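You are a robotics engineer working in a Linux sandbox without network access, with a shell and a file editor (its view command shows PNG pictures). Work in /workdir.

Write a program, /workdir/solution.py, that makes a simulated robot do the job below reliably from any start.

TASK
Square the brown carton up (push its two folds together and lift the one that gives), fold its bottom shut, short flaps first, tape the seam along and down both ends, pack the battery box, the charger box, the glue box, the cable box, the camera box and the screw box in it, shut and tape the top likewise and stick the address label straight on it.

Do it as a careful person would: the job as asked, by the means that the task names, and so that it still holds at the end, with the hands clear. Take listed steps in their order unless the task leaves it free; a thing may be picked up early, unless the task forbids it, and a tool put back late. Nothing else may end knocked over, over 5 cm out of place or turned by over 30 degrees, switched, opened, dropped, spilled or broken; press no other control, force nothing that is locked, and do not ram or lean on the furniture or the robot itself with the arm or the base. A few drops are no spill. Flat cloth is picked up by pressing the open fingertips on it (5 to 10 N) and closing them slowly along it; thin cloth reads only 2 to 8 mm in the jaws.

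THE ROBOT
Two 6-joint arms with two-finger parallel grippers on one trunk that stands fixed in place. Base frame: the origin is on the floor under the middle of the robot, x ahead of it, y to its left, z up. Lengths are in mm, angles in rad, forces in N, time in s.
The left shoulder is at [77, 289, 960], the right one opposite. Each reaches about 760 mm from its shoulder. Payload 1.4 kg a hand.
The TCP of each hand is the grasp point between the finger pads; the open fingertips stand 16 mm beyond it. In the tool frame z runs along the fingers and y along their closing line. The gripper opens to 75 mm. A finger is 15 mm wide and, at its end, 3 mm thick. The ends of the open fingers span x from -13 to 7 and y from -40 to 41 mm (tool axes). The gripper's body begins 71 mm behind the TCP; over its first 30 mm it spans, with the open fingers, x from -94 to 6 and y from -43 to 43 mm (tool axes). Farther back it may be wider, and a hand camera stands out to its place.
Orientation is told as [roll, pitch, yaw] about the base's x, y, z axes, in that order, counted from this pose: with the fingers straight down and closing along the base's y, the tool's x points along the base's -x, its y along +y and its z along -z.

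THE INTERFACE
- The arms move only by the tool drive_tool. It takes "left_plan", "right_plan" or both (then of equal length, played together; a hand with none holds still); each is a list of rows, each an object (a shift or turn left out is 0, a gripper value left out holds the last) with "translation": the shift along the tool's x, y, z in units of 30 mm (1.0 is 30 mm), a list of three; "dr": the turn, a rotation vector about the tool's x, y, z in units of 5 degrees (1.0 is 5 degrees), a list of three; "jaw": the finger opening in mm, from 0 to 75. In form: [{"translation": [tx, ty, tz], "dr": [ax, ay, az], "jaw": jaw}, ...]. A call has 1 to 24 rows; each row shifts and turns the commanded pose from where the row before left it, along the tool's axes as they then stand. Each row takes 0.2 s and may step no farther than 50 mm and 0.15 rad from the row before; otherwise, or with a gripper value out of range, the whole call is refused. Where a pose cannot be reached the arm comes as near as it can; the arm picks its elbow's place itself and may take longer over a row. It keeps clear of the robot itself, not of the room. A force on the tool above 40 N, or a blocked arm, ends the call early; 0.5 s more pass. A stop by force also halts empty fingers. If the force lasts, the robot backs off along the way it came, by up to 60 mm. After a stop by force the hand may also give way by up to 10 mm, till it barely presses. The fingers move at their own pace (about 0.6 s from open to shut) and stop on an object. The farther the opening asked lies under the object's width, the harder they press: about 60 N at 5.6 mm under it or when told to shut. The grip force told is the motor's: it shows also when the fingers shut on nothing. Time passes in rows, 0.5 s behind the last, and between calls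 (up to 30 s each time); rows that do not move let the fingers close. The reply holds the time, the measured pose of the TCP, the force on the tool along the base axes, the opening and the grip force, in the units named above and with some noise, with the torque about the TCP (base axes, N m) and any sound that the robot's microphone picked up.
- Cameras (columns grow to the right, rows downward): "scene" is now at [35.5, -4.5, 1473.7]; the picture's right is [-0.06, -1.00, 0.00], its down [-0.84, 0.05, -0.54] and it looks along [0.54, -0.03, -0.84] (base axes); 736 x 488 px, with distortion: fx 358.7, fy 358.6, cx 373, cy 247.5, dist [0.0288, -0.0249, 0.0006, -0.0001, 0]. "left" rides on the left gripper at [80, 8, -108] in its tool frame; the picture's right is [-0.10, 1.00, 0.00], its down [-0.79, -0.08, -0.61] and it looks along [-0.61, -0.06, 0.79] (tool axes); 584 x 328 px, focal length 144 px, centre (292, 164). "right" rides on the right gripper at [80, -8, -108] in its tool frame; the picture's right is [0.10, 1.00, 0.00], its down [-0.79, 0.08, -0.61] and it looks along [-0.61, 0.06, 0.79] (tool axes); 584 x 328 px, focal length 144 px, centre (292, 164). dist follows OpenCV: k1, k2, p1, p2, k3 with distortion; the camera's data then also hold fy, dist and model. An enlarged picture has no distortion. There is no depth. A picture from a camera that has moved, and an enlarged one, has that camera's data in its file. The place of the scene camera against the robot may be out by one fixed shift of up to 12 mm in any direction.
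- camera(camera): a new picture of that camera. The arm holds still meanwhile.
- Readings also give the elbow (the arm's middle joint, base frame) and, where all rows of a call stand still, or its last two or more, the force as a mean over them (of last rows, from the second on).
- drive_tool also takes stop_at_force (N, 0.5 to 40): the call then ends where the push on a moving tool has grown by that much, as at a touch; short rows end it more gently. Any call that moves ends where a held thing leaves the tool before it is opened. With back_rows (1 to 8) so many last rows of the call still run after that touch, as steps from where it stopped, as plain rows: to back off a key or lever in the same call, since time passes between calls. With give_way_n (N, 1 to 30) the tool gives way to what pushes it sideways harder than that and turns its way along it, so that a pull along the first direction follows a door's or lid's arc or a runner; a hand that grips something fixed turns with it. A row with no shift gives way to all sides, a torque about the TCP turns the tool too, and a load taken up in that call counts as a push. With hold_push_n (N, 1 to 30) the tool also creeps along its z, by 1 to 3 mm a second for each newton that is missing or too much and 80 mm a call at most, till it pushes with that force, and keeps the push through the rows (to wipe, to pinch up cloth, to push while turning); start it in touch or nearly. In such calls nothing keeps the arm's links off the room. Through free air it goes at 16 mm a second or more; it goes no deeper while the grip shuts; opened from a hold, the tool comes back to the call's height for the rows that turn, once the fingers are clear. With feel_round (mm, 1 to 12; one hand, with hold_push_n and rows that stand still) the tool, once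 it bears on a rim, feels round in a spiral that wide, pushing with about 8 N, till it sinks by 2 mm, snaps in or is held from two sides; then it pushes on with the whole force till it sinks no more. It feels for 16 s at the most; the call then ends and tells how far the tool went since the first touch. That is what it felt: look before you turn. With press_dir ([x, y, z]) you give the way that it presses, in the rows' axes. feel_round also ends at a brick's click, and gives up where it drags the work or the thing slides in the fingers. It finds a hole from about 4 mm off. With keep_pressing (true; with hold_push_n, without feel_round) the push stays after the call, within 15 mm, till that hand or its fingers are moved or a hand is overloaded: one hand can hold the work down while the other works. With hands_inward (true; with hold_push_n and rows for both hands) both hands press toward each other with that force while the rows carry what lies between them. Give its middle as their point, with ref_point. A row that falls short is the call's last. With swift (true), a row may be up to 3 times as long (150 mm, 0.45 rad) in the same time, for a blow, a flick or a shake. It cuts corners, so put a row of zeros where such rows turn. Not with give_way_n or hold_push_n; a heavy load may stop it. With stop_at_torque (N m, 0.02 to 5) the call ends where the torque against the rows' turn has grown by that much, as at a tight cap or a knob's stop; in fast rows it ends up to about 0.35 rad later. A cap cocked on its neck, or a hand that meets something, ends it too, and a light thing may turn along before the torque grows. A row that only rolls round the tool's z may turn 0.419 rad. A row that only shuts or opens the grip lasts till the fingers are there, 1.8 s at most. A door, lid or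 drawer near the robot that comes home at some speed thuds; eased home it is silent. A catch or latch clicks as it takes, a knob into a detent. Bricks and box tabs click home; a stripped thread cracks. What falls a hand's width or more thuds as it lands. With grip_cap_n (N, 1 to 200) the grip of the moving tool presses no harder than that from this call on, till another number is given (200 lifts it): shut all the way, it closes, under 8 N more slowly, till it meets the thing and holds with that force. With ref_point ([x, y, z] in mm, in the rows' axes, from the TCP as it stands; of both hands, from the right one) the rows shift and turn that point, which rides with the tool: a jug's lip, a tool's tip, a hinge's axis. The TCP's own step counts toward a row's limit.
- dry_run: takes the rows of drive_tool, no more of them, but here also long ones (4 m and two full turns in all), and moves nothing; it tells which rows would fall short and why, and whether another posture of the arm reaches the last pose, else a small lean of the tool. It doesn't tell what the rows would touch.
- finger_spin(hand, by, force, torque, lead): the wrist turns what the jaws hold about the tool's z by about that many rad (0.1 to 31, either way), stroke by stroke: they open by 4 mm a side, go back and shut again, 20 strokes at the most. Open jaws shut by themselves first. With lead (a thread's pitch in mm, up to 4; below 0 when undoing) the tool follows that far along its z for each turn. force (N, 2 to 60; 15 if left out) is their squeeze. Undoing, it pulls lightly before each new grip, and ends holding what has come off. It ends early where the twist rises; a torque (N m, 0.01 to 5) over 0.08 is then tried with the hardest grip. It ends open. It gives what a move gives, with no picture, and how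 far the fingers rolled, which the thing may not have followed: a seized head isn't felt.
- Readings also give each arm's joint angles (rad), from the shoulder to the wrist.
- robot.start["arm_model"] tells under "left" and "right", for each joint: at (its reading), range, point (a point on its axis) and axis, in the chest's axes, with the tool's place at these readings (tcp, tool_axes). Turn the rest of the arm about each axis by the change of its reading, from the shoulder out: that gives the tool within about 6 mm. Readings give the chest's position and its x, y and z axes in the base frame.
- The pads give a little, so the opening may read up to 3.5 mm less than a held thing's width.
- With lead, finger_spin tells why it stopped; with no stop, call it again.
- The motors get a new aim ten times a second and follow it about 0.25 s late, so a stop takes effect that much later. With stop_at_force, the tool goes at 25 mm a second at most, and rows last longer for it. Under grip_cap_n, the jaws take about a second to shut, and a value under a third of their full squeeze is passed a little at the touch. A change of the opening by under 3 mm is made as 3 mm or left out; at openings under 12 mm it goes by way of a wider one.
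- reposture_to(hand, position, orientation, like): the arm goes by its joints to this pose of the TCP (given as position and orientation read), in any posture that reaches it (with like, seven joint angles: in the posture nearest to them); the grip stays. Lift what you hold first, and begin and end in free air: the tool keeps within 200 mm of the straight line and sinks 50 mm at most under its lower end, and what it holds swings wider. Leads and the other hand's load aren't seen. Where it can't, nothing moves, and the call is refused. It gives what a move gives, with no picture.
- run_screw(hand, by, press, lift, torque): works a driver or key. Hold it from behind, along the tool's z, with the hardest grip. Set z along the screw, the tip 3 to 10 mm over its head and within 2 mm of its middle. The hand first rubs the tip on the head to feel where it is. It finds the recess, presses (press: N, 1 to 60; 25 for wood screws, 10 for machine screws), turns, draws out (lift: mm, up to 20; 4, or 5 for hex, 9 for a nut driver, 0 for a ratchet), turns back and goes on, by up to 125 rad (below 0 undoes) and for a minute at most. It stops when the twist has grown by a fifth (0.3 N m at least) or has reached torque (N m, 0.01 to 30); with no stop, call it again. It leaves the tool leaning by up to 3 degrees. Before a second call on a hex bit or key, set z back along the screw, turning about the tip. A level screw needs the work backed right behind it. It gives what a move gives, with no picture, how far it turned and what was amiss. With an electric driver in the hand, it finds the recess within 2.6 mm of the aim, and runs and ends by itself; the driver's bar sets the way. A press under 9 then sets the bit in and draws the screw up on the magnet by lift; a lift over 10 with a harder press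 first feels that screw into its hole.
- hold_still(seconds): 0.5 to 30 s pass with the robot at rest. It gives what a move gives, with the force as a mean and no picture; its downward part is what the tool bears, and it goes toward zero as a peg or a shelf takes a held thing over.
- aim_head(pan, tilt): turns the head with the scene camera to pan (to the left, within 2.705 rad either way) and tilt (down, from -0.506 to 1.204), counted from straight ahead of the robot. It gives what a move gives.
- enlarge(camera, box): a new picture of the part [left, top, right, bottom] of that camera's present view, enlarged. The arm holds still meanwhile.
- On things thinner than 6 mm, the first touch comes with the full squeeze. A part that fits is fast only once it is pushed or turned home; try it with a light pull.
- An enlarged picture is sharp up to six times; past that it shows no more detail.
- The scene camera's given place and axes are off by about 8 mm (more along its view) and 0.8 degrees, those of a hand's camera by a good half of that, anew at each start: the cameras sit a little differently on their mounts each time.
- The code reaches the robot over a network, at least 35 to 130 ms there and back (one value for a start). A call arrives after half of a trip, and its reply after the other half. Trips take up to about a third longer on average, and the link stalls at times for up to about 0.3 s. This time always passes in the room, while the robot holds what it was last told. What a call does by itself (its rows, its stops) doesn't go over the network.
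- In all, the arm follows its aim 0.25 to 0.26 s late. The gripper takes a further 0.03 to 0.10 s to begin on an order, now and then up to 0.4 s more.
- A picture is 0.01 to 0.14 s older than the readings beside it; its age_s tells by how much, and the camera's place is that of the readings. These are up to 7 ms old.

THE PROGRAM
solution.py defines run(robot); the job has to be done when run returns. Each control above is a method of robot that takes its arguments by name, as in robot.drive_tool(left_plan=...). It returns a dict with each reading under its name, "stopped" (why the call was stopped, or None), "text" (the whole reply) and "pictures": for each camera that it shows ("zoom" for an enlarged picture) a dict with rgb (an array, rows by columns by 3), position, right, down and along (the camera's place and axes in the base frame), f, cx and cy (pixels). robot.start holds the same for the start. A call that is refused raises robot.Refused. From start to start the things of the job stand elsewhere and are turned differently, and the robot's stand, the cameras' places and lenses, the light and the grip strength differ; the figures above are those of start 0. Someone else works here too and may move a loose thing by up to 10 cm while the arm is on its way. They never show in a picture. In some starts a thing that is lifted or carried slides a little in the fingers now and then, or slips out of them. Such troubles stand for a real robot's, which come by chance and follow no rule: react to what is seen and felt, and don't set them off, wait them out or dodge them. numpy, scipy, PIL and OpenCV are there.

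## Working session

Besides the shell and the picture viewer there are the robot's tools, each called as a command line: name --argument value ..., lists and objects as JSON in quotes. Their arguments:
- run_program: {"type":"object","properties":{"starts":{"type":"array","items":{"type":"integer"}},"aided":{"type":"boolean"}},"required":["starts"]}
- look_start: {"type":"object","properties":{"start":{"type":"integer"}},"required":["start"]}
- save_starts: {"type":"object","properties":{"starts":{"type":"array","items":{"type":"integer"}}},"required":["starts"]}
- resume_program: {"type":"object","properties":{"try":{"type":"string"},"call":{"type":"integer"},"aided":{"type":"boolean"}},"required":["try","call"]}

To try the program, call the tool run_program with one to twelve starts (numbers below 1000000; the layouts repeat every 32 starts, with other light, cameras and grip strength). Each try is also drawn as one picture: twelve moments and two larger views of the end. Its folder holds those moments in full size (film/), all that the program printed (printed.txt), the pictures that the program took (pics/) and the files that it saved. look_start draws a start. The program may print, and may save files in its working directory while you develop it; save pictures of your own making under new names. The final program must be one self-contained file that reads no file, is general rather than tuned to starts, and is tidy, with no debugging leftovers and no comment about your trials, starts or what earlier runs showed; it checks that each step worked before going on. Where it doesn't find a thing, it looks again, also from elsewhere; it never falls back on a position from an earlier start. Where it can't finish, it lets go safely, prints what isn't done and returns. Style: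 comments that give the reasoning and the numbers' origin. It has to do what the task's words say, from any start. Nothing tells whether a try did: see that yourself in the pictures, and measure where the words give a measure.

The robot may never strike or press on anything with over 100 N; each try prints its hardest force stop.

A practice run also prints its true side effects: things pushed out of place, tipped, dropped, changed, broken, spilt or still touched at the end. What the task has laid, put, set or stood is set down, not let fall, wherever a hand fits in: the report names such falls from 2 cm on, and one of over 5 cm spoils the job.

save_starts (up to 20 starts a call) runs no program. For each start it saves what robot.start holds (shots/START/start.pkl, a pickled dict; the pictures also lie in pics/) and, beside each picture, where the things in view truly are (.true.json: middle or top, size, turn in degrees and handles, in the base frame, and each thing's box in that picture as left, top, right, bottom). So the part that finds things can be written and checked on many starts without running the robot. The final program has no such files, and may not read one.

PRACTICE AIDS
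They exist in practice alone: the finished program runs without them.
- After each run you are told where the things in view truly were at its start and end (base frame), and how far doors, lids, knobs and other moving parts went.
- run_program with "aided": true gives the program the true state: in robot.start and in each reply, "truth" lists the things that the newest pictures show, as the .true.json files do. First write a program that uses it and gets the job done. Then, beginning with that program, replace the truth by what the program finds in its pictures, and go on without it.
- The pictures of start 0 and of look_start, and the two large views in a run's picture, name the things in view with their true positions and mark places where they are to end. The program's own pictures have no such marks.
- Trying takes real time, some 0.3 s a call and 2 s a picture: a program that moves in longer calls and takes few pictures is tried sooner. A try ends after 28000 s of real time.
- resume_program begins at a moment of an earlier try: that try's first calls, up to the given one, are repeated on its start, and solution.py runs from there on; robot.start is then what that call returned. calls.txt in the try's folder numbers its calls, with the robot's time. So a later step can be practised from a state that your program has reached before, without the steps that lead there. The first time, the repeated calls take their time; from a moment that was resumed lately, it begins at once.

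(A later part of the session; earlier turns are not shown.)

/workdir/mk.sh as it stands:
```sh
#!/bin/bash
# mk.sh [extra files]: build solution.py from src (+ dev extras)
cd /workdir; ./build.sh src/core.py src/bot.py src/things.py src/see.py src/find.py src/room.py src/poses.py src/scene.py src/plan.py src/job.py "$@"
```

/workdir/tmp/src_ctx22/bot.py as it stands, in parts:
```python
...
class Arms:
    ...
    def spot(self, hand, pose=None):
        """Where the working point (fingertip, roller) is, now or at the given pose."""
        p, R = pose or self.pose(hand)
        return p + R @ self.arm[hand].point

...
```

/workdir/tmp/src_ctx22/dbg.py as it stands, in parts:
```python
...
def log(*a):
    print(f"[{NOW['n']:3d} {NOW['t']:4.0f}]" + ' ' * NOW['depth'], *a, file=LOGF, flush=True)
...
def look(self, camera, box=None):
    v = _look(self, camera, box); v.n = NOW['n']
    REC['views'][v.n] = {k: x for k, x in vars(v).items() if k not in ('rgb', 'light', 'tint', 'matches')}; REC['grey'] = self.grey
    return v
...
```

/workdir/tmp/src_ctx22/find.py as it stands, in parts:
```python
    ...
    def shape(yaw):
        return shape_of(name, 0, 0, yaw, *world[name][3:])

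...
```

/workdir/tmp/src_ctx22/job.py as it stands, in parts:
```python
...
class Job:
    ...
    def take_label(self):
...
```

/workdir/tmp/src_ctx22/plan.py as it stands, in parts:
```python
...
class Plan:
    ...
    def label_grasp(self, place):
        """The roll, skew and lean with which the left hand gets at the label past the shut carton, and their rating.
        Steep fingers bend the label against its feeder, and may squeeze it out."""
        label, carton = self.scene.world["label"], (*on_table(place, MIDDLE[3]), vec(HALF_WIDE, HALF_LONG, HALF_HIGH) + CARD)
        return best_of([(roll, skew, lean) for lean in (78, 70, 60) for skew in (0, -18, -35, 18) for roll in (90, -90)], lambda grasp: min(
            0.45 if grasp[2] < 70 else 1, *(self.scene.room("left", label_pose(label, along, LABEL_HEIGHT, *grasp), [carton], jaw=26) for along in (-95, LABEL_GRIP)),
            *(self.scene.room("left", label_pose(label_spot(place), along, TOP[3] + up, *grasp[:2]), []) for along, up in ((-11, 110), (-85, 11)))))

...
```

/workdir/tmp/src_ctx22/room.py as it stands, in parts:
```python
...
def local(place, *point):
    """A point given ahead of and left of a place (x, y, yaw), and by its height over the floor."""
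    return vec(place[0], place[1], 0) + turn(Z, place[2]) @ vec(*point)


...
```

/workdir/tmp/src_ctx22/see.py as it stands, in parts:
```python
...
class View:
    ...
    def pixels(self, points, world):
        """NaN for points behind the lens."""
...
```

View /workdir/tmp/t.png

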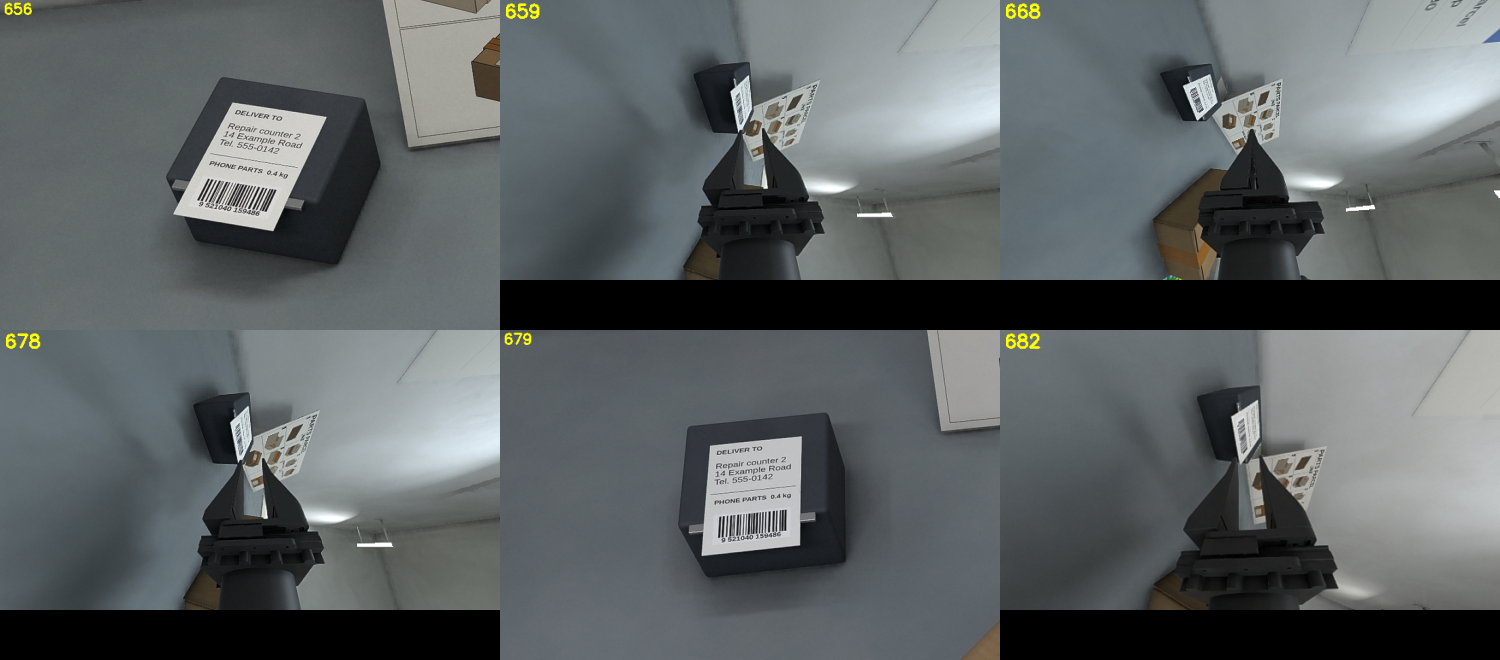

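```bash
cd /workdir && cat rs.sh; cat tmp/x_l.py | head -30; grep -n "^TIP\|TIP =" src/*.py
```

```text
#!/bin/bash
# rs.sh "RUN RUN.." "step name" [files]: build for resume_program at the start of that step of these runs (prints the call numbers)
cd /workdir; t=$1; s=$2; shift; shift
python3 - "$t" "$s" <<'P'
import pickle,base64,sys,glob
out=[]
for r in sys.argv[1].split():
  for d in sorted(glob.glob(f'/workdir/runs/{r}*')):
    found=[x for x in pickle.load(open(d+'/rec.pkl','rb'))['states'] if x[1]==sys.argv[2]]
    if not found: continue
    n,name,st=found[0]
    t=[float(l[1:l.index(']')].split()[1]) for l in open(d+'/log.txt') if '===== '+name in l][0]
    out.append((t,name,base64.b64encode(st)));print(d,'call',n,'t',t)
open('/workdir/tmp/old.py','w').write(f'OLDS={out!r}\n')
P
./mk.sh src/dbg.py tmp/old.py "$@"
def label_test(self):
    arms, scene, plan = self.arms, self.scene, self.plan
    self.check_carton = scene.rest
    G = {17: (90, 0, 78), 18: (-90, -35, 60), 22: (90, -18, 70), 0: (-90, -18, 70)}
    k = min({17: 694, 18: 585, 22: 621}.items(), key=lambda kv: abs(kv[1] - self.world['label'][0]))[0]
    plan.labelling_needs = lambda p: (0, 1); plan.label_grasp = lambda p: (G[k], 1)
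    self.take_label()
    g = self.held['left'][1]
    scene.go('left', label_pose(vec(400, -130, -45), -11, 960, *g)); arms.settle('left')
    scene.look('left'); scene.look('scene'); log('END', true_of('label'), arms.spot('left'))
Job.steps = lambda self: [("look round", self.look_round), ("label", lambda: label_test(self))]
Job.return_gun = Job.free_hands = lambda self: None
src/core.py:78:TIP, TIP_CORNER = vec(-3, 0, 16), vec(7, 0, 16)
```

```bash
cd /workdir && cat > tmp/x_l2.py <<'EOF'
def label_test(self):
    arms, scene, plan = self.arms, self.scene, self.plan
    self.check_carton = scene.rest
    g = plan.label_grasp(plan.taping)[0]; log('GRASP', g)
    plan.labelling_needs = lambda p: (0, 1); plan.label_grasp = lambda p: (g, 1)
    _grip = arms.grip
    def shots():
        v = scene.overview; c = v.pixels(local(self.world['label'], -50, 0, 815), self.world)
        scene.look('scene', [int(c[0] - 45), int(c[1] - 30), int(c[0] + 45), int(c[1] + 30)]); scene.look('left', [292 - 64, 170 - 36, 292 + 64, 170 + 36]); log('SHOTS', arms.spot('left'))
    def grip(hand, jaw, **k):
        shots(); w = _grip(hand, jaw, **k); shots(); return w
    arms.grip = grip
    try: self.take_label()
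    finally: arms.grip = _grip
    log('TAKEN'); scene.look('left')
Job.steps = lambda self: [("look round", self.look_round), ("label", lambda: label_test(self))]
Job.return_gun = Job.free_hands = lambda self: None
EOF
./mk.sh src/dbg.py tmp/x_l2.py
```

```text
(no output)
```

run_program --starts '[1105,1094]'

```text
start 1105: the program crashed; ended at 110 s after 70 calls; force stops 0; side effects: order label is still touched; picture: runs/133_start1105/film.png
truly, at the start (base frame, mm): battery box middle [440.0, 125.0, 749.0], turned -5.0 degrees; brown carton inside top [478.0, -110.0, 828.0], turned -105.0 degrees; charger box middle [372.0, 358.0, 757.0], turned 110.0 degrees; glue box middle [646.0, 340.0, 753.0], turned 147.0 degrees; cable box middle [500.0, 373.0, 752.0], turned -43.0 degrees; camera box middle [488.0, 252.0, 751.0], turned -101.0 degrees; screw box middle [588.0, 140.0, 750.0], turned -66.0 degrees; address label middle [699.0, 166.0, 815.0], turned -111.0 degrees; brown carton front bottom flap middle [431.0, -97.0, 742.0], turned to 0.0 degrees (shut 90.0, open 0.0); brown carton left bottom flap middle [444.0, -64.0, 749.0], turned to 0.0 degrees (shut 90.0, open 0.0); brown carton back bottom flap middle [386.0, -261.0, 752.0], turned to 0.0 degrees (shut 90.0, open 0.0); brown carton right bottom flap middle [380.0, -296.0, 745.0], turned to -0.0 degrees (shut 90.0, open 0.0); brown carton left wall middle [531.0, -88.0, 749.0], turned to 2.0 degrees (shut 90.0, open 0.0); brown carton back wall middle [476.0, -286.0, 752.0], turned to 178.0 degrees (shut 90.0, open 0.0); brown carton left top flap middle [617.0, -112.0, 749.0], turned to 0.0 degrees (shut 90.0, open 0.0)
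truly, at the end (base frame, mm): brown carton middle [521.0, -122.0, 742.0], turned -105.0 degrees; battery box middle [440.0, 125.0, 749.0], turned -5.0 degrees; brown carton inside top [478.0, -110.0, 828.0], turned -105.0 degrees; charger box middle [372.0, 358.0, 757.0], turned 110.0 degrees; glue box middle [646.0, 340.0, 753.0], turned 147.0 degrees; camera box middle [488.0, 252.0, 751.0], turned -101.0 degrees; screw box middle [588.0, 140.0, 750.0], turned -66.0 degrees; address label middle [600.0, 199.0, 942.0], turned -111.0 degrees; label feeder middle [723.0, 157.0, 777.0], turned -111.0 degrees; brown carton left bottom flap middle [444.0, -64.0, 749.0], turned to 0.0 degrees (shut 90.0, open 0.0); brown carton left wall middle [531.0, -88.0, 749.0], turned to 2.0 degrees (shut 90.0, open 0.0); brown carton front bottom flap middle [431.0, -97.0, 742.0], turned to 0.0 degrees (shut 90.0, open 0.0); brown carton left top flap middle [617.0, -112.0, 749.0], turned to 0.0 degrees (shut 90.0, open 0.0); brown carton right bottom flap middle [380.0, -296.0, 745.0], turned to -0.0 degrees (shut 90.0, open 0.0); brown carton front top flap middle [612.0, -147.0, 742.0], turned to 0.0 degrees (shut 90.0, open 0.0); brown carton back bottom flap middle [386.0, -261.0, 752.0], turned to 0.0 degrees (shut 90.0, open 0.0)
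truly, parts that move: brown carton front bottom flap turns from 90 (shut) to 0 (open) degrees: 0 at the start, 0 to 0 on the way, 0 at the end; brown carton left bottom flap turns from 90 (shut) to 0 (open) degrees: 0 at the start, 0 to 0 on the way, 0 at the end; brown carton back bottom flap turns from 90 (shut) to 0 (open) degrees: 0 at the start, 0 to 0 on the way, 0 at the end; brown carton right bottom flap turns from 90 (shut) to 0 (open) degrees: -0 at the start, -0 to -0 on the way, -0 at the end; brown carton left wall turns from 90 (shut) to 0 (open) degrees: 2 at the start, 2 to 2 on the way, 2 at the end; brown carton back wall turns from 90 (shut) to 0 (open) degrees: 178 at the start, 178 to 178 on the way, 178 at the end; brown carton left top flap turns from 90 (shut) to 0 (open) degrees: 0 at the start, 0 to 0 on the way, 0 at the end; brown carton front top flap turns from 90 (shut) to 0 (open) degrees: 0 at the start, 0 to 0 on the way, 0 at the end
Traceback (most recent call last):
  File "solution.py", line 2693, in run
    _run(Spy(robot))
    ~~~~^^^^^^^^^^^^
  File "solution.py", line 2582, in run
    steps += [step for step in tidying if not job.attempt(*step)]
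                                              ~~~~~~~~~~~^^^^^^^
  File "solution.py", line 2665, in attempt
    REC['states'].append((NOW['n'], name, pickle.dumps((self.world, {h: vars(a) for h, a in self.arms.arm.items()}, self.scene.on_table, self.scene.feeder, self.scene.grey,
                                          ~~~~~~~~~~~~^^^^^^^^^^^^^^^^^^^^^^^^^^^^^^^^^^^^^^^^^^^^^^^^^^^^^^^^^^^^^^^^^^^^^^^^^^^^^^^^^^^^^^^^^^^^^^^^^^^^^^^^^^^^^^^^^^^^^^
AttributeError: Can't get local object 'label_test.<locals>.<lambda>'

start 1094: the program crashed; ended at 112 s after 67 calls; force stops 0; side effects: order label is still touched; picture: runs/133_start1094/film.png
truly, at the start (base frame, mm): battery box middle [377.0, 176.0, 749.0], turned -175.0 degrees; brown carton inside top [395.0, -55.0, 828.0], turned -90.0 degrees; charger box middle [277.0, 219.0, 757.0], turned 88.0 degrees; glue box middle [316.0, 311.0, 753.0], turned 32.0 degrees; cable box middle [499.0, 123.0, 752.0], turned 109.0 degrees; camera box middle [470.0, 236.0, 751.0], turned 79.0 degrees; screw box middle [525.0, 360.0, 750.0], turned -80.0 degrees; address label middle [615.0, 200.0, 815.0], turned -90.0 degrees; brown carton front bottom flap middle [346.0, -55.0, 742.0], turned to 0.0 degrees (shut 90.0, open 0.0); brown carton left bottom flap middle [350.0, -20.0, 749.0], turned to 0.0 degrees (shut 90.0, open 0.0); brown carton back bottom flap middle [346.0, -225.0, 752.0], turned to 0.0 degrees (shut 90.0, open 0.0); brown carton left wall middle [440.0, -20.0, 749.0], turned to 2.0 degrees (shut 90.0, open 0.0); brown carton back wall middle [440.0, -225.0, 752.0], turned to 178.0 degrees (shut 90.0, open 0.0); brown carton left top flap middle [530.0, -20.0, 749.0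], turned to 0.0 degrees (shut 90.0, open 0.0); brown carton back top flap middle [534.0, -225.0, 752.0], turned to 0.0 degrees (shut 90.0, open 0.0); label feeder middle [641.0, 200.0, 777.0], turned -90.0 degrees
truly, at the end (base frame, mm): brown carton middle [440.0, -55.0, 742.0], turned -90.0 degrees; battery box middle [377.0, 176.0, 749.0], turned -175.0 degrees; brown carton inside top [395.0, -55.0, 828.0], turned -90.0 degrees; charger box middle [277.0, 219.0, 757.0], turned 88.0 degrees; glue box middle [316.0, 311.0, 753.0], turned 32.0 degrees; cable box middle [499.0, 123.0, 752.0], turned 109.0 degrees; camera box middle [470.0, 236.0, 751.0], turned 79.0 degrees; screw box middle [525.0, 360.0, 750.0], turned -80.0 degrees; address label middle [508.0, 199.0, 941.0], turned -90.0 degrees; label feeder middle [641.0, 200.0, 777.0], turned -90.0 degrees; brown carton left wall middle [440.0, -20.0, 749.0], turned to 2.0 degrees (shut 90.0, open 0.0); brown carton left top flap middle [530.0, -20.0, 749.0], turned to 0.0 degrees (shut 90.0, open 0.0); brown carton left bottom flap middle [350.0, -20.0, 749.0], turned to 0.0 degrees (shut 90.0, open 0.0); brown carton front top flap middle [534.0, -55.0, 742.0], turned to 0.0 degrees (shut 90.0, open 0.0); brown carton front bottom flap middle [346.0, -55.0, 742.0], turned to 0.0 degrees (shut 90.0, open 0.0); red tape gun middle [449.0, -523.0, 769.0], turned 5.0 degrees
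truly, parts that move: brown carton front bottom flap turns from 90 (shut) to 0 (open) degrees: 0 at the start, 0 to 0 on the way, 0 at the end; brown carton left bottom flap turns from 90 (shut) to 0 (open) degrees: 0 at the start, 0 to 0 on the way, 0 at the end; brown carton back bottom flap turns from 90 (shut) to 0 (open) degrees: 0 at the start, 0 to 0 on the way, 0 at the end; brown carton left wall turns from 90 (shut) to 0 (open) degrees: 2 at the start, 2 to 2 on the way, 2 at the end; brown carton back wall turns from 90 (shut) to 0 (open) degrees: 178 at the start, 178 to 178 on the way, 178 at the end; brown carton left top flap turns from 90 (shut) to 0 (open) degrees: 0 at the start, 0 to 0 on the way, 0 at the end; brown carton back top flap turns from 90 (shut) to 0 (open) degrees: 0 at the start, 0 to 0 on the way, 0 at the end; brown carton front top flap turns from 90 (shut) to 0 (open) degrees: 0 at the start, 0 to 0 on the way, 0 at the end
Traceback (most recent call last):
  File "solution.py", line 2693, in run
    _run(Spy(robot))
    ~~~~^^^^^^^^^^^^
  File "solution.py", line 2582, in run
    steps += [step for step in tidying if not job.attempt(*step)]
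                                              ~~~~~~~~~~~^^^^^^^
  File "solution.py", line 2665, in attempt
    REC['states'].append((NOW['n'], name, pickle.dumps((self.world, {h: vars(a) for h, a in self.arms.arm.items()}, self.scene.on_table, self.scene.feeder, self.scene.grey,
                                          ~~~~~~~~~~~~^^^^^^^^^^^^^^^^^^^^^^^^^^^^^^^^^^^^^^^^^^^^^^^^^^^^^^^^^^^^^^^^^^^^^^^^^^^^^^^^^^^^^^^^^^^^^^^^^^^^^^^^^^^^^^^^^^^^^^
AttributeError: Can't get local object 'label_test.<locals>.<lambda>'
```

```bash
cd /workdir && for s in 1105 1094; do grep 'GRASP\|SHOTS\|FIT label\|EXC\|TAKEN' runs/133_start$s/log.txt | tail -12 | cut -c1-110; done; python3 - <<'EOF'
import glob,cv2,numpy as np
rows=[]
for s in (1105,1094):
    f=sorted(glob.glob(f'/workdir/runs/133_start{s}/pics/*.png'));z=[x for x in f if 'zoom' in x][-4:];print(z[0],len(f))
    rows.append(np.hstack([cv2.resize(cv2.imread(x),(390,240)) for x in z]))
cv2.imwrite('/workdir/tmp/t.png',np.vstack(rows))
EOF
```

```text
[  6    9]  FIT label 1.00 [6] [695.7 156.2 -20.3 815. ] | true None
[ 48   82]  FIT label 1.00 [48] [697.9 167.  -20.2 815. ] | true None
[ 48   82]  FIT label 1.00 [48] [697.9 167.  -20.2 815. ] | true None
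[ 48   82] GRASP (90, 0, 78)
[ 49   82]  FIT label 1.00 [49] [697.9 167.1 -20.2 815. ] | true None
[ 52   93]  FIT label 0.96 [52] [695.3 167.8 -20.1 811.3] | true None
[ 63  102]  SHOTS [651.6 182.9 817.9]
[ 66  103]  SHOTS [652.1 183.6 819. ]
[ 69  110]  FIT label 0.33 [69] [702.1 164.7 -20.1 821.4] | true None
[ 69  110] TAKEN
[  6   10]  FIT label 1.00 [6] [615.2 171.8  -0.8 815. ] | true None
[ 48   86]  FIT label 1.00 [48] [605.5 191.2  -0.4 815. ] | true None
[ 48   86]  FIT label 1.00 [48] [605.5 191.2  -0.4 815. ] | true None
[ 48   86] GRASP (90, 0, 70)
[ 49   86]  FIT label 1.00 [49] [605.4 191.2  -0.4 815. ] | true None
[ 52   97]  FIT label 0.98 [52] [601.5 191.1  -0.5 811.1] | true None
[ 60  104]  SHOTS [557.  192.8 823. ]
[ 63  105]  SHOTS [556.6 193.7 823.6]
[ 66  112]  FIT label 0.00 [66] [601.5 191.1  -0.5 811.1] | true None
[ 66  112] TAKEN
/workdir/runs/133_start1105/pics/075_zoom.png 34
/workdir/runs/133_start1094/pics/073_zoom.png 34
```

View /workdir/tmp/t.png

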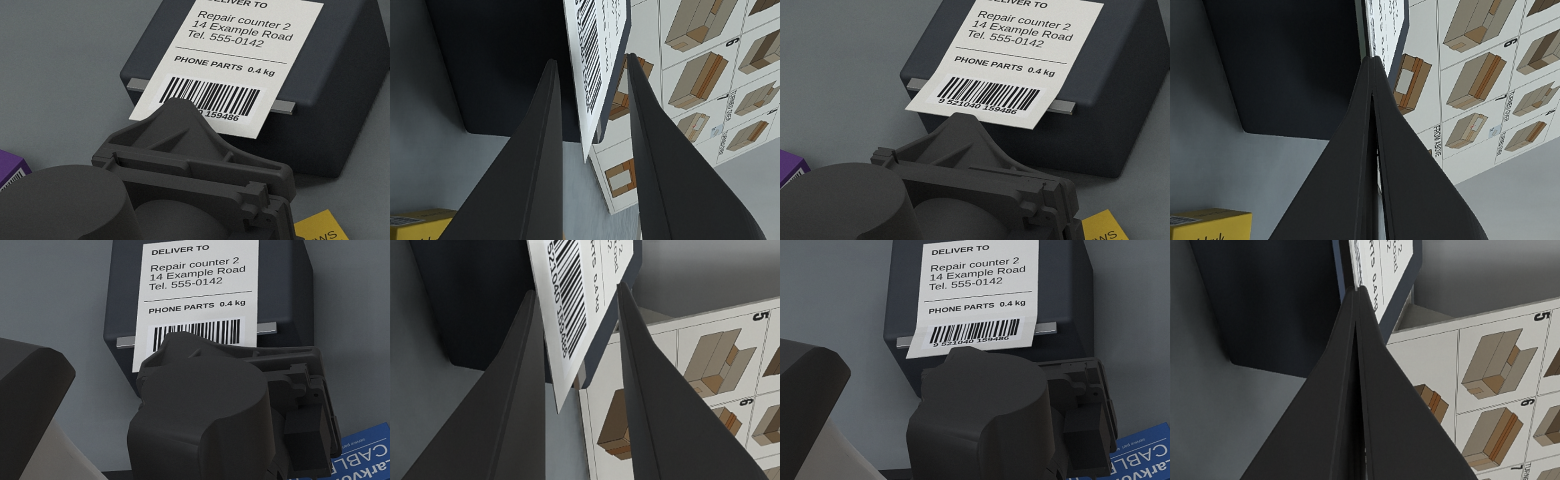

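```bash
cd /workdir && grep -n '===== pack the charger' -A400 runs/132_start1102/log.txt | grep -v '  m[0-9]* \|FIT carton' | cut -c1-140 | head -40; echo; grep -n '===== pack the charger' -A22 runs/132_start1103/log.txt | grep -v 'FIT carton' | cut -c1-140; python3 - <<'EOF'
import glob,cv2,numpy as np
ims=[]
for s in (1102,1103):
    f=sorted(glob.glob(f'/workdir/runs/132_start{s}/film/*.png'))[-1];im=cv2.imread(f);print(im.shape)
    H,W=im.shape[:2];ims.append(cv2.resize(im[int(H*.3):int(H*.75),int(W*.12):int(W*.55)],(760,530),interpolation=cv2.INTER_CUBIC))
cv2.imwrite('/workdir/tmp/t.png',np.hstack(ims))
EOF
```

```text
971:[708 1260] ===== pack the charger box
972-[708 1260] > pack charger
975-[710 1266]  > take charger
977-[712 1271]   FIT charger 1.00 [712] [329.4 322.9 -89.5] | true None
984-[720 1280]   EXC take Failed('a move was cut short (stopped in row 5 (left hand): the held thing left the tool; the commanded pose is no
985-[720 1280]  EXC pack Failed('a move was cut short (stopped in row 5 (left hand): the held thing left the tool; the commanded pose is now
986-[720 1280] > back_off
990-[723 1285] > pack charger
996-[732 1303]  FIT charger 1.00 [732] [326.9 316.4 -89.2] | true None
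997-[732 1303]  FIT charger 1.00 [732] [326.9 316.4 -89.2] | true None
998-[732 1303]  > take charger
1000-[734 1308]   FIT charger 1.00 [734] [327.6 316.9 -89.3] | true None
1006-[741 1318]   EXC take Failed('a move was cut short (stopped in row 5 (left hand): the held thing left the tool; the commanded pose is n
1007-[741 1318]  EXC pack Failed('a move was cut short (stopped in row 5 (left hand): the held thing left the tool; the commanded pose is no
1008-[741 1318] > back_off
1012-[744 1323] > pack charger
1018-[753 1341]  FIT charger 0.42 [753] [329.7 292.5 -83.9] | true None
1019-[753 1341]  FIT charger 0.33 [753] [318.7 287.6 -82.7] | true None
1020-[753 1341]  FIT charger 0.42 [753] [329.7 292.5 -83.9] | true None
1021-[756 1343]  FIT charger 0.45 [756] [329.3 287.9 -83.6] | true None
1022-[756 1343]  FIT charger 0.38 [756] [318.3 283.5 -82.6] | true None
1023-[756 1343]  FIT charger 0.45 [756] [329.3 287.9 -83.6] | true None
1024-[759 1345]  FIT charger 0.35 [759] [329.5 318.3 -72.7] | true None
1025-[759 1345]  FIT charger 0.39 [759] [335.7 293.9 -69.5] | true None
1026-[759 1345]  FIT charger 0.35 [759] [329.5 318.3 -72.7] | true None
1027-[761 1347]  EXC pack Failed('the charger is not in sight')
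1028-[761 1347] > back_off
1032-[764 1351] > pack charger
1038-[773 1365]  FIT charger 0.40 [773] [330.3 292.3 -83.9] | true None
1039-[773 1365]  FIT charger 0.39 [773] [319.1 287.6 -84.4] | true None
1040-[773 1365]  FIT charger 0.40 [773] [330.3 292.3 -83.9] | true None
1041-[776 1367]  FIT charger 0.44 [776] [329.2 287.8 -83.4] | true None
1042-[776 1367]  FIT charger 0.35 [776] [317.6 283.  -82.9] | true None
1043-[776 1367]  FIT charger 0.44 [776] [329.2 287.8 -83.4] | true None
1044-[779 1369]  FIT charger 0.36 [779] [332.4 308.8 -72.7] | true None
1045-[779 1369]  FIT charger 0.39 [779] [335.5 294.1 -69.9] | true None
1046-[779 1369]  FIT charger 0.36 [779] [332.4 308.8 -72.7] | true None
1047-[781 1371]  EXC pack Failed('the charger is not in sight')
1048-[781 1371] > back_off
1052-[784 1375] > pack charger

697:[527  977] ===== pack the charger box
698-[527  977] > pack charger
699-[528  983]  m24 l:[199 542 982] lag[-48   1   2] P[0 0 0] w0 
700-[529  984]  m2 l:[154 542 982] lag[-2  0  2] P[0 0 0] w0 
702-[530  984]  > take charger
703-[531  989]   m22 l:[382 408 812] lag[-2  2  2] P[0 0 0] w70 
704-[532  989]   FIT charger 1.00 [532] [378.7 426.7 -89.9] | true None
705-[533  990]   m2 l:[381 406 785] lag[-2  2  2] P[0 0 0] w70 
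706-[534  991]   m1 l:[378 407 785] lag[1 2 2] P[0 0 0] w70 
707-[535  992]   m1 l:[377 408 786] lag[1 0 1] P[0 0 0] w70 
708-[536  993]   m1 l:[377 408 786] lag[2 1 1] P[0 0 0] w70 
709-[537  994]   m4 l:[379 409 759] lag[ 0 -1  0] P[0 0 0] w70 
710-[538  996]   m1 l:[378 409 757] lag[1 0 2] P[0 0 0] w46 
711-[539  997]   m1 l:[378 409 757] lag[1 0 2] P[0 0 0] w46 
712-[540  999]   m5 l:[378 410 813] lag[ 0 -2  1] P[0 0 0] w46 
713-[543 1004]  m24 l:[439 326 858] lag[0 0 0] P[0 0 0] w0 
714-[543 1004]  EXC pack Failed('a move was cut short (stopped in row 8 (left hand): the held thing left the tool; the commanded pose is now
715-[543 1004] > back_off
716-[544 1005]  m3 l:[439 326 858] lag[0 0 0] P[0 0 0] w0 r:[ 148 -541  985] lag[0 0 0] P[0 0 0] w0 
717-[545 1007]  m6 l:[435 332 926] lag[2 0 2] P[0 0 0] w0 
718-[546 1008]  m1 r:[ 148 -541  985] lag[0 0 0] P[0 0 0] w0 
719-[546 1008] > pack charger
(400, 640, 3)
(400, 640, 3)
```

View /workdir/tmp/t.png

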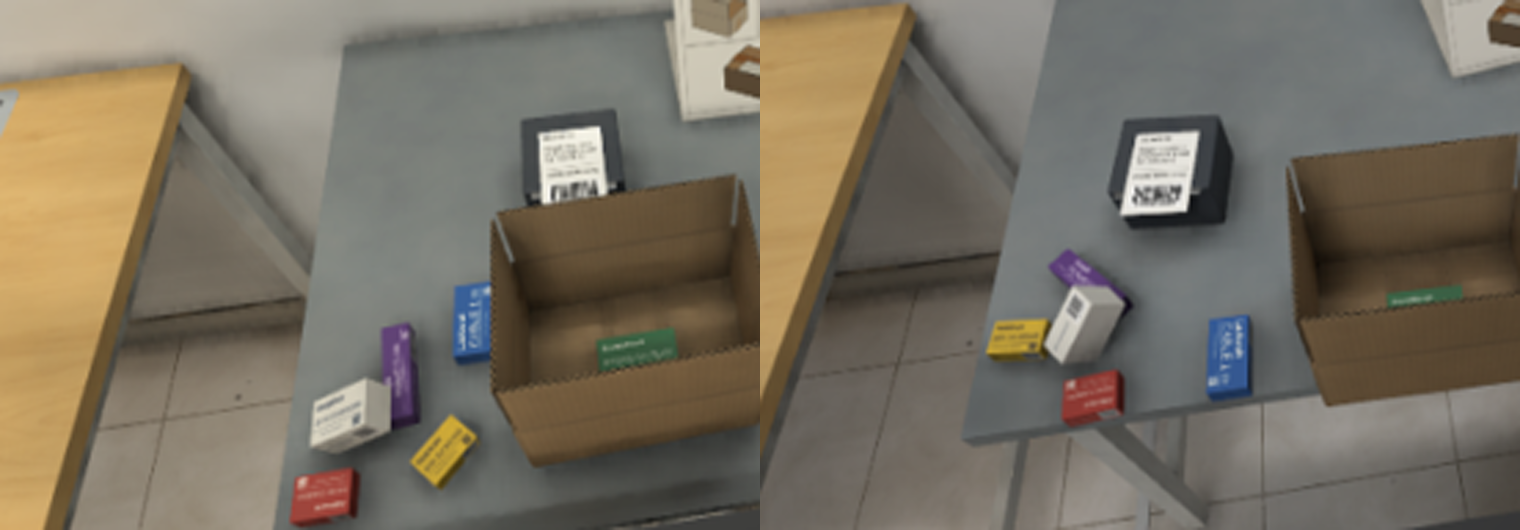

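```bash
cd /workdir && sed -n '/^# -.*grasp\|^def frame_of/,$p' src/poses.py | head -0; grep -n "^def \|^# ---" src/poses.py | tr '\n' ' '; echo; sed -n '/^def hand_for/,/^def drawing_pose/p' src/poses.py | head -70; sed -n '/    def grasp_room/,/    def drawing/p' src/plan.py; grep -n "def balls_of" -A10 src/*.py
```

```text
3:# ---------------------------------------------------------------- the hands' poses at the carton 5:def ledge_pose(place, ahead, height): 11:def lifting_pose(place, angle, table=TABLE + 2.5): 20:def poke_pose(hand, stop, lean, off=0.0): 27:def short_flap_pose(hand, place, top, angle, off=3.0): 36:def long_flap_pose(hand, place, top, angle, off=3.0): 44:def straddle_pose(place, top, above): 51:def pin_pose(place, top, along, above): 56:def peering_pose(place, top): 61:def taping_pose(place, held, along, height, pitch, aside=0.0): 68:def balls_of(name, pose): 78:def hand_for(name): 82:def frame_of(name, state): 86:def grasps_for(name, upright=False): 103:def drawing_pose(name, place, lean, above=0.0): 110:def skew_of(grasp): 114:def squared(grasp): 119:def width_in(name, grasp): 131:def berth(carton, name): 138:def leeway(name, underside): 144:def packing_pose(carton, name, grasp): 151:def entry_pose(place, lean): 156:def label_pose(place, along, height, roll, skew, lean=55): 161:def label_spot(place): 166:def dab_pose(spot, along, across, above=0.0): 171:def poke_point(place, tipped, offset): 176:def moving_way(start, end, tipped): 184:def tipping_way(start, end, tipped): 197:def swept_by(way): 204:def squeeze_for(way): 209:def flat_between(a, b, t): 216:def flat_footprint(place, left=HALF_LONG): 
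def hand_for(name):
    return "right" if name == "gun" else "left"


def frame_of(name, state):
    return on_table(state, GUN_HEIGHT if name == "gun" else TABLE)


def grasps_for(name, upright=False):
    """Tool poses in a thing's own frame, the plainest first. For packing only nearly upright ones will do; they hold
    a box 18 mm off its middle, so that the hand's bulk and its camera both fit between the carton's ends. A thing that
    lies far off and crosswise is taken askew."""
    if name == "gun":
        others = [(skew, forward, roll) for skew in (0, 25, -25)
                  for forward, roll in ((0, 0), (15, 0), (30, 0), (40, 0), (15, 180), (-15, 180), (-15, 0), (-30, 180))]
        return [TAPE_GRIP] + [(CARRY_POINT, leaning(skew, forward, 0, roll)) for skew, forward, roll in others if not upright]
    length, _, height = BOXES[name]
    # Leant farther to the side, the higher finger would pass over the box.
    slants = itertools.product((0, 20, -20), (0, 9, -9))
    leans = [(0, 10, 0)] if upright else [(skew, f * s, side) for skew, side in slants for f in (0, 10, 20, 30, 40, 46, 53) for s in (1, -1)]
    yaws = (0, 180) if upright or length > 60 else (0, 180, 90, 270)
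    return [tip_at(turn(Z, yaw) @ vec(18 * upright, 0, max(height - 15, 5 + 10 * abs(sin(forward)))), leaning(yaw + skew, forward, side))
            for skew, forward, side in leans for yaw in yaws]


def drawing_pose(name, place, lean, above=0.0):
    def grasp_room(self, name, state, grasp, blocks):
        """The rating of a grasp on a thing at this place, with the fingers open, and of the pose above it. Grasps like
        one that has missed are rated lower."""
        hand, pose = hand_for(name), compose(frame_of(name, state), grasp)
        jaw = width_in(name, grasp) + 14
        misses = sum(np.all(np.array(apart(pose, missed)) < 15) for missed in self.missed)
        # If they can, the hand's body and camera stay 12 mm over the table: so thick is the flat carton.
        mark = min(1 - 0.5 * misses, 1 + (80 - jaw) / 3, gap(carried_along(BODY_BALLS, pose), [TABLE_TOP]) / 8 - 0.5,
                   self.scene.room(hand, pose, blocks, jaw=min(jaw, 75), carried=EMPTY))
        return mark if mark < -1 else min(mark, self.scene.room(hand, shifted(pose, 55 * Z), blocks, jaw=min(jaw, 75), carried=EMPTY))

    def drawing(self, name):
src/poses.py:68:def balls_of(name, pose):
src/poses.py-69-    """Balls that cover a box or the gun at this pose."""
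src/poses.py-70-    if name == "gun":
src/poses.py-71-        balls = np.array([(*ROLL, 56), (*ROLLER, 14), (*(ROLL + ROLLER) / 2, 30), (-110, HANDLE_Y, 0, 17), (-142, HANDLE_Y, 0, 17)])
src/poses.py-72-    else:
src/poses.py-73-        length, width, height = BOXES[name]
src/poses.py-74-        balls = np.array([(x * (length - height), y * (width - height), height, height) for x in (-1, 0, 1) for y in (-1, 1)]) / 2
src/poses.py-75-    return carried_along(balls, pose)
src/poses.py-76-
src/poses.py-77-
src/poses.py-78-def hand_for(name):
```

```bash
cd /workdir && sed -n 103,155p src/poses.py; sed -n '/    def out_of_the_way/,/    def grasp_room/p' src/plan.py;  sed -n '/    def drawing/,/    def label_grasp/p' src/plan.py | head -32; grep -n "frame_of\|block_of\|world\[name\]" src/plan.py src/room.py | cut -c1-150
```

```text
def drawing_pose(name, place, lean, above=0.0):
    """A fingertip on the middle of a box's top, or of the gun's roll."""
    hand = hand_for(name)
    spot = local(place, *ROLL[:2], GUN_HEIGHT + 24.5) if name == "gun" else local(place, 0, 0, TABLE + BOXES[name][2])
    return tip_at(spot + above * Z, leaning(heading(spot - SHOULDER[hand]), lean, 0, 75 * SIDE[hand]))


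def skew_of(grasp):
    return wrap(heading(grasp[1][:, 1]), 90)


def squared(grasp):
    """The grasp once the closing fingers have turned the thing square to them."""
    return grasp[0], turn(Z, -skew_of(grasp)) @ grasp[1]


def width_in(name, grasp):
    """How wide the thing is between the fingers, which cover some 30 mm of its length."""
    across = 21.0 if name == "gun" else BOXES[name][1 if abs(grasp[1][1, 1]) > 0.7 else 0]
    return (across + 30 * abs(sin(skew_of(grasp)))) / cos(skew_of(grasp))


# Where each box goes: how far ahead of the carton's middle, on which other box, and how far the hand leans for it
# to get its bulk past the wall. The ends stay free for the short flaps to swing in.
LANES = {"battery": (-3, (), 0), "charger": (54, (), 22), "glue": (-61, (), -22),
         "cable": (-3, ("battery",), 0), "camera": (50, ("charger",), 18), "screw": (-3, ("battery", "cable"), 0)}


def berth(carton, name):
    """A box's state in the carton, midway between its ends even where the walls are a little out of square."""
    ahead, under, _ = LANES[name]
    middle = local(carton, ahead, -(HALF_WIDE + ahead) * cos(carton[WALLS]), 0)
    return vec(*middle[:2], carton[2] + 90, TABLE + 2 * CARD + sum(BOXES[other][2] for other in under))


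def leeway(name, underside):
    """How far a box may lie off the carton's middle and still leave 5 mm to the edges of the short flaps."""
    below_crease = TOP[3] - 4 - underside - BOXES[name][2]
    return HALF_LONG - math.sqrt(max(FLAP ** 2 - below_crease ** 2, 0)) - BOXES[name][0] / 2 - 5


def packing_pose(carton, name, grasp):
    """The left hand lengthwise in the carton, camera to the left: only so does it fit in."""
    (x, y, _, underside), lean = berth(carton, name), LANES[name][2]
    K = turn(Z, carton[2]) @ turn(Y, -lean) @ turn(Z, 90 if grasp[1][0, 0] > 0 else -90)
    return compose((vec(x, y, underside + BOXES[name][1] / 2 * abs(sin(lean))), K), grasp)


def entry_pose(place, lean):
    """A held box just over the open top flaps."""
    return tip_at(local(place, 0, -12, MIDDLE[3] + HALF_HIGH + FLAP + 42), leaning(place[2], lean * 2 / 3, -lean, 90))


    def out_of_the_way(self, name, state):
        """The rating of a place for a box or the gun: below 0 in the way of the work, 0.3 or more outside it, the
        more the better it can be taken upright when its turn comes."""
        mark = gap(self.keep_out, [self.scene.block_of(name, state)]) / 8
        if mark < 0.3:
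            return mark - 0.3
        standing = (*on_table(self.packing, TABLE + 95), vec(HALF_WIDE + 8, HALF_LONG + 8, 95))
        blocks = self.scene.blocks(name, "carton") + [standing]
        return np.clip(0.5 + best_of(grasps_for(name, upright=True), lambda grasp: self.grasp_room(name, state, grasp, blocks))[1], 0.3, mark)

    def parking(self, name, grasp):
        """The best place for a thing that will be held with this grasp, and its rating."""
        (near, right), (_, left) = self.scene.world["table"]
        state, others = self.scene.world[name], self.scene.blocks(name)
        if name == "gun":
            options = places_near(state, np.arange(near + 60, 690, 30), np.arange(max(right + 110, -820), -330, 30), range(-10, 101, 15))
        else:
            # Filling up from the near left corner leaves the most room for the rest.
            corner = vec(near, min(left, 480), 0)
            options = places_near(corner, np.arange(near + 35, 560, 15), np.arange(corner[1] - 30, 0, -15), [0])
            options = [option + (0, 0, yaw) for option in options for yaw in (0, 180, -90, 90, -45, 135)]

        def rating(option):
            middle, K, half = self.scene.block_of(name, option)
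            extent = np.abs(K) @ half
            mark = 1.0 if name == "gun" else min(option[0] - extent[0] - near, left - option[1] - extent[1]) / 8
            if mark >= 0:
                mark = min(mark, (gap(footprint(option, (-half[0], half[0]), (-half[1], half[1])), others) - 12) / 10)
            if mark >= 0:
                mark = min(mark, self.grasp_room(name, option, grasp, others))
            return mark - 100 if mark < 0 else min(mark, self.out_of_the_way(name, option))

        return best_of(options, rating)
    def drawing(self, name):
        """The nearest place to which a fingertip can drag a thing so that it is easy to take, the hand's lean, and their
        rating. On its way the thing may nudge loose ones by 25 mm."""
        scene, (_, right), (_, left) = self.scene, *self.scene.world["table"]
        start, blocks, plain = scene.world[name], scene.obstacles(name), grasps_for(name)[:16]
        loose = [(middle, K, half - (25, 25, -100)) for middle, K, half in map(scene.block_of, scene.on_table - {name, "label"})]
        half = scene.block_of(name)[2]

        def lean_for(end):
            return best_of((20, 35, 50, 60, 70), lambda lean: min(scene.room(hand_for(name), drawing_pose(name, place, lean, above), blocks)
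                                                                   for place in (start, end) for above in (0, 35)))

        def rating(end):
            swept = np.vstack([footprint(place, (-half[0], half[0]), (-half[1], half[1])) for place in np.linspace(start, end, 7)[1:]])
            mark = min(0.3 + gap(swept, scene.fixtures()) / 10, 0.3 + gap(swept, loose) / 35, self.support(end, 50),
                       (min(left - end[1], end[1] - right) - 50) / 15)
            if mark < 0:
                return mark - 2
            return min(mark, lean_for(end)[1], best_of(plain, lambda grasp: self.grasp_room(name, end, grasp, blocks))[1])

        end, mark = best_of([start + far * vec(cos(way), sin(way), 0) for far in range(40, 281, 40) for way in range(0, 360, 10)], rating)
        return end, lean_for(end)[0], mark

    def out_of_the_way(self, name, state):
        """The rating of a place for a box or the gun: below 0 in the way of the work, 0.3 or more outside it, the
        more the better it can be taken upright when its turn comes."""
        mark = gap(self.keep_out, [self.scene.block_of(name, state)]) / 8
        if mark < 0.3:
            return mark - 0.3
        standing = (*on_table(self.packing, TABLE + 95), vec(HALF_WIDE + 8, HALF_LONG + 8, 95))
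        blocks = self.scene.blocks(name, "carton") + [standing]
        return np.clip(0.5 + best_of(grasps_for(name, upright=True), lambda grasp: self.grasp_room(name, state, grasp, blocks))[1], 0.3, mark)
src/plan.py:181:        hand, pose = hand_for(name), compose(frame_of(name, state), grasp)
src/plan.py:193:        start, blocks, plain = scene.world[name], scene.obstacles(name), grasps_for(name)[:16]
src/plan.py:194:        loose = [(middle, K, half - (25, 25, -100)) for middle, K, half in map(scene.block_of, scene.on_table - {name, "label"})]
src/plan.py:195:        half = scene.block_of(name)[2]
src/plan.py:215:        mark = gap(self.keep_out, [self.scene.block_of(name, state)]) / 8
src/plan.py:225:        state, others = self.scene.world[name], self.scene.blocks(name)
src/plan.py:235:            middle, K, half = self.scene.block_of(name, option)
```

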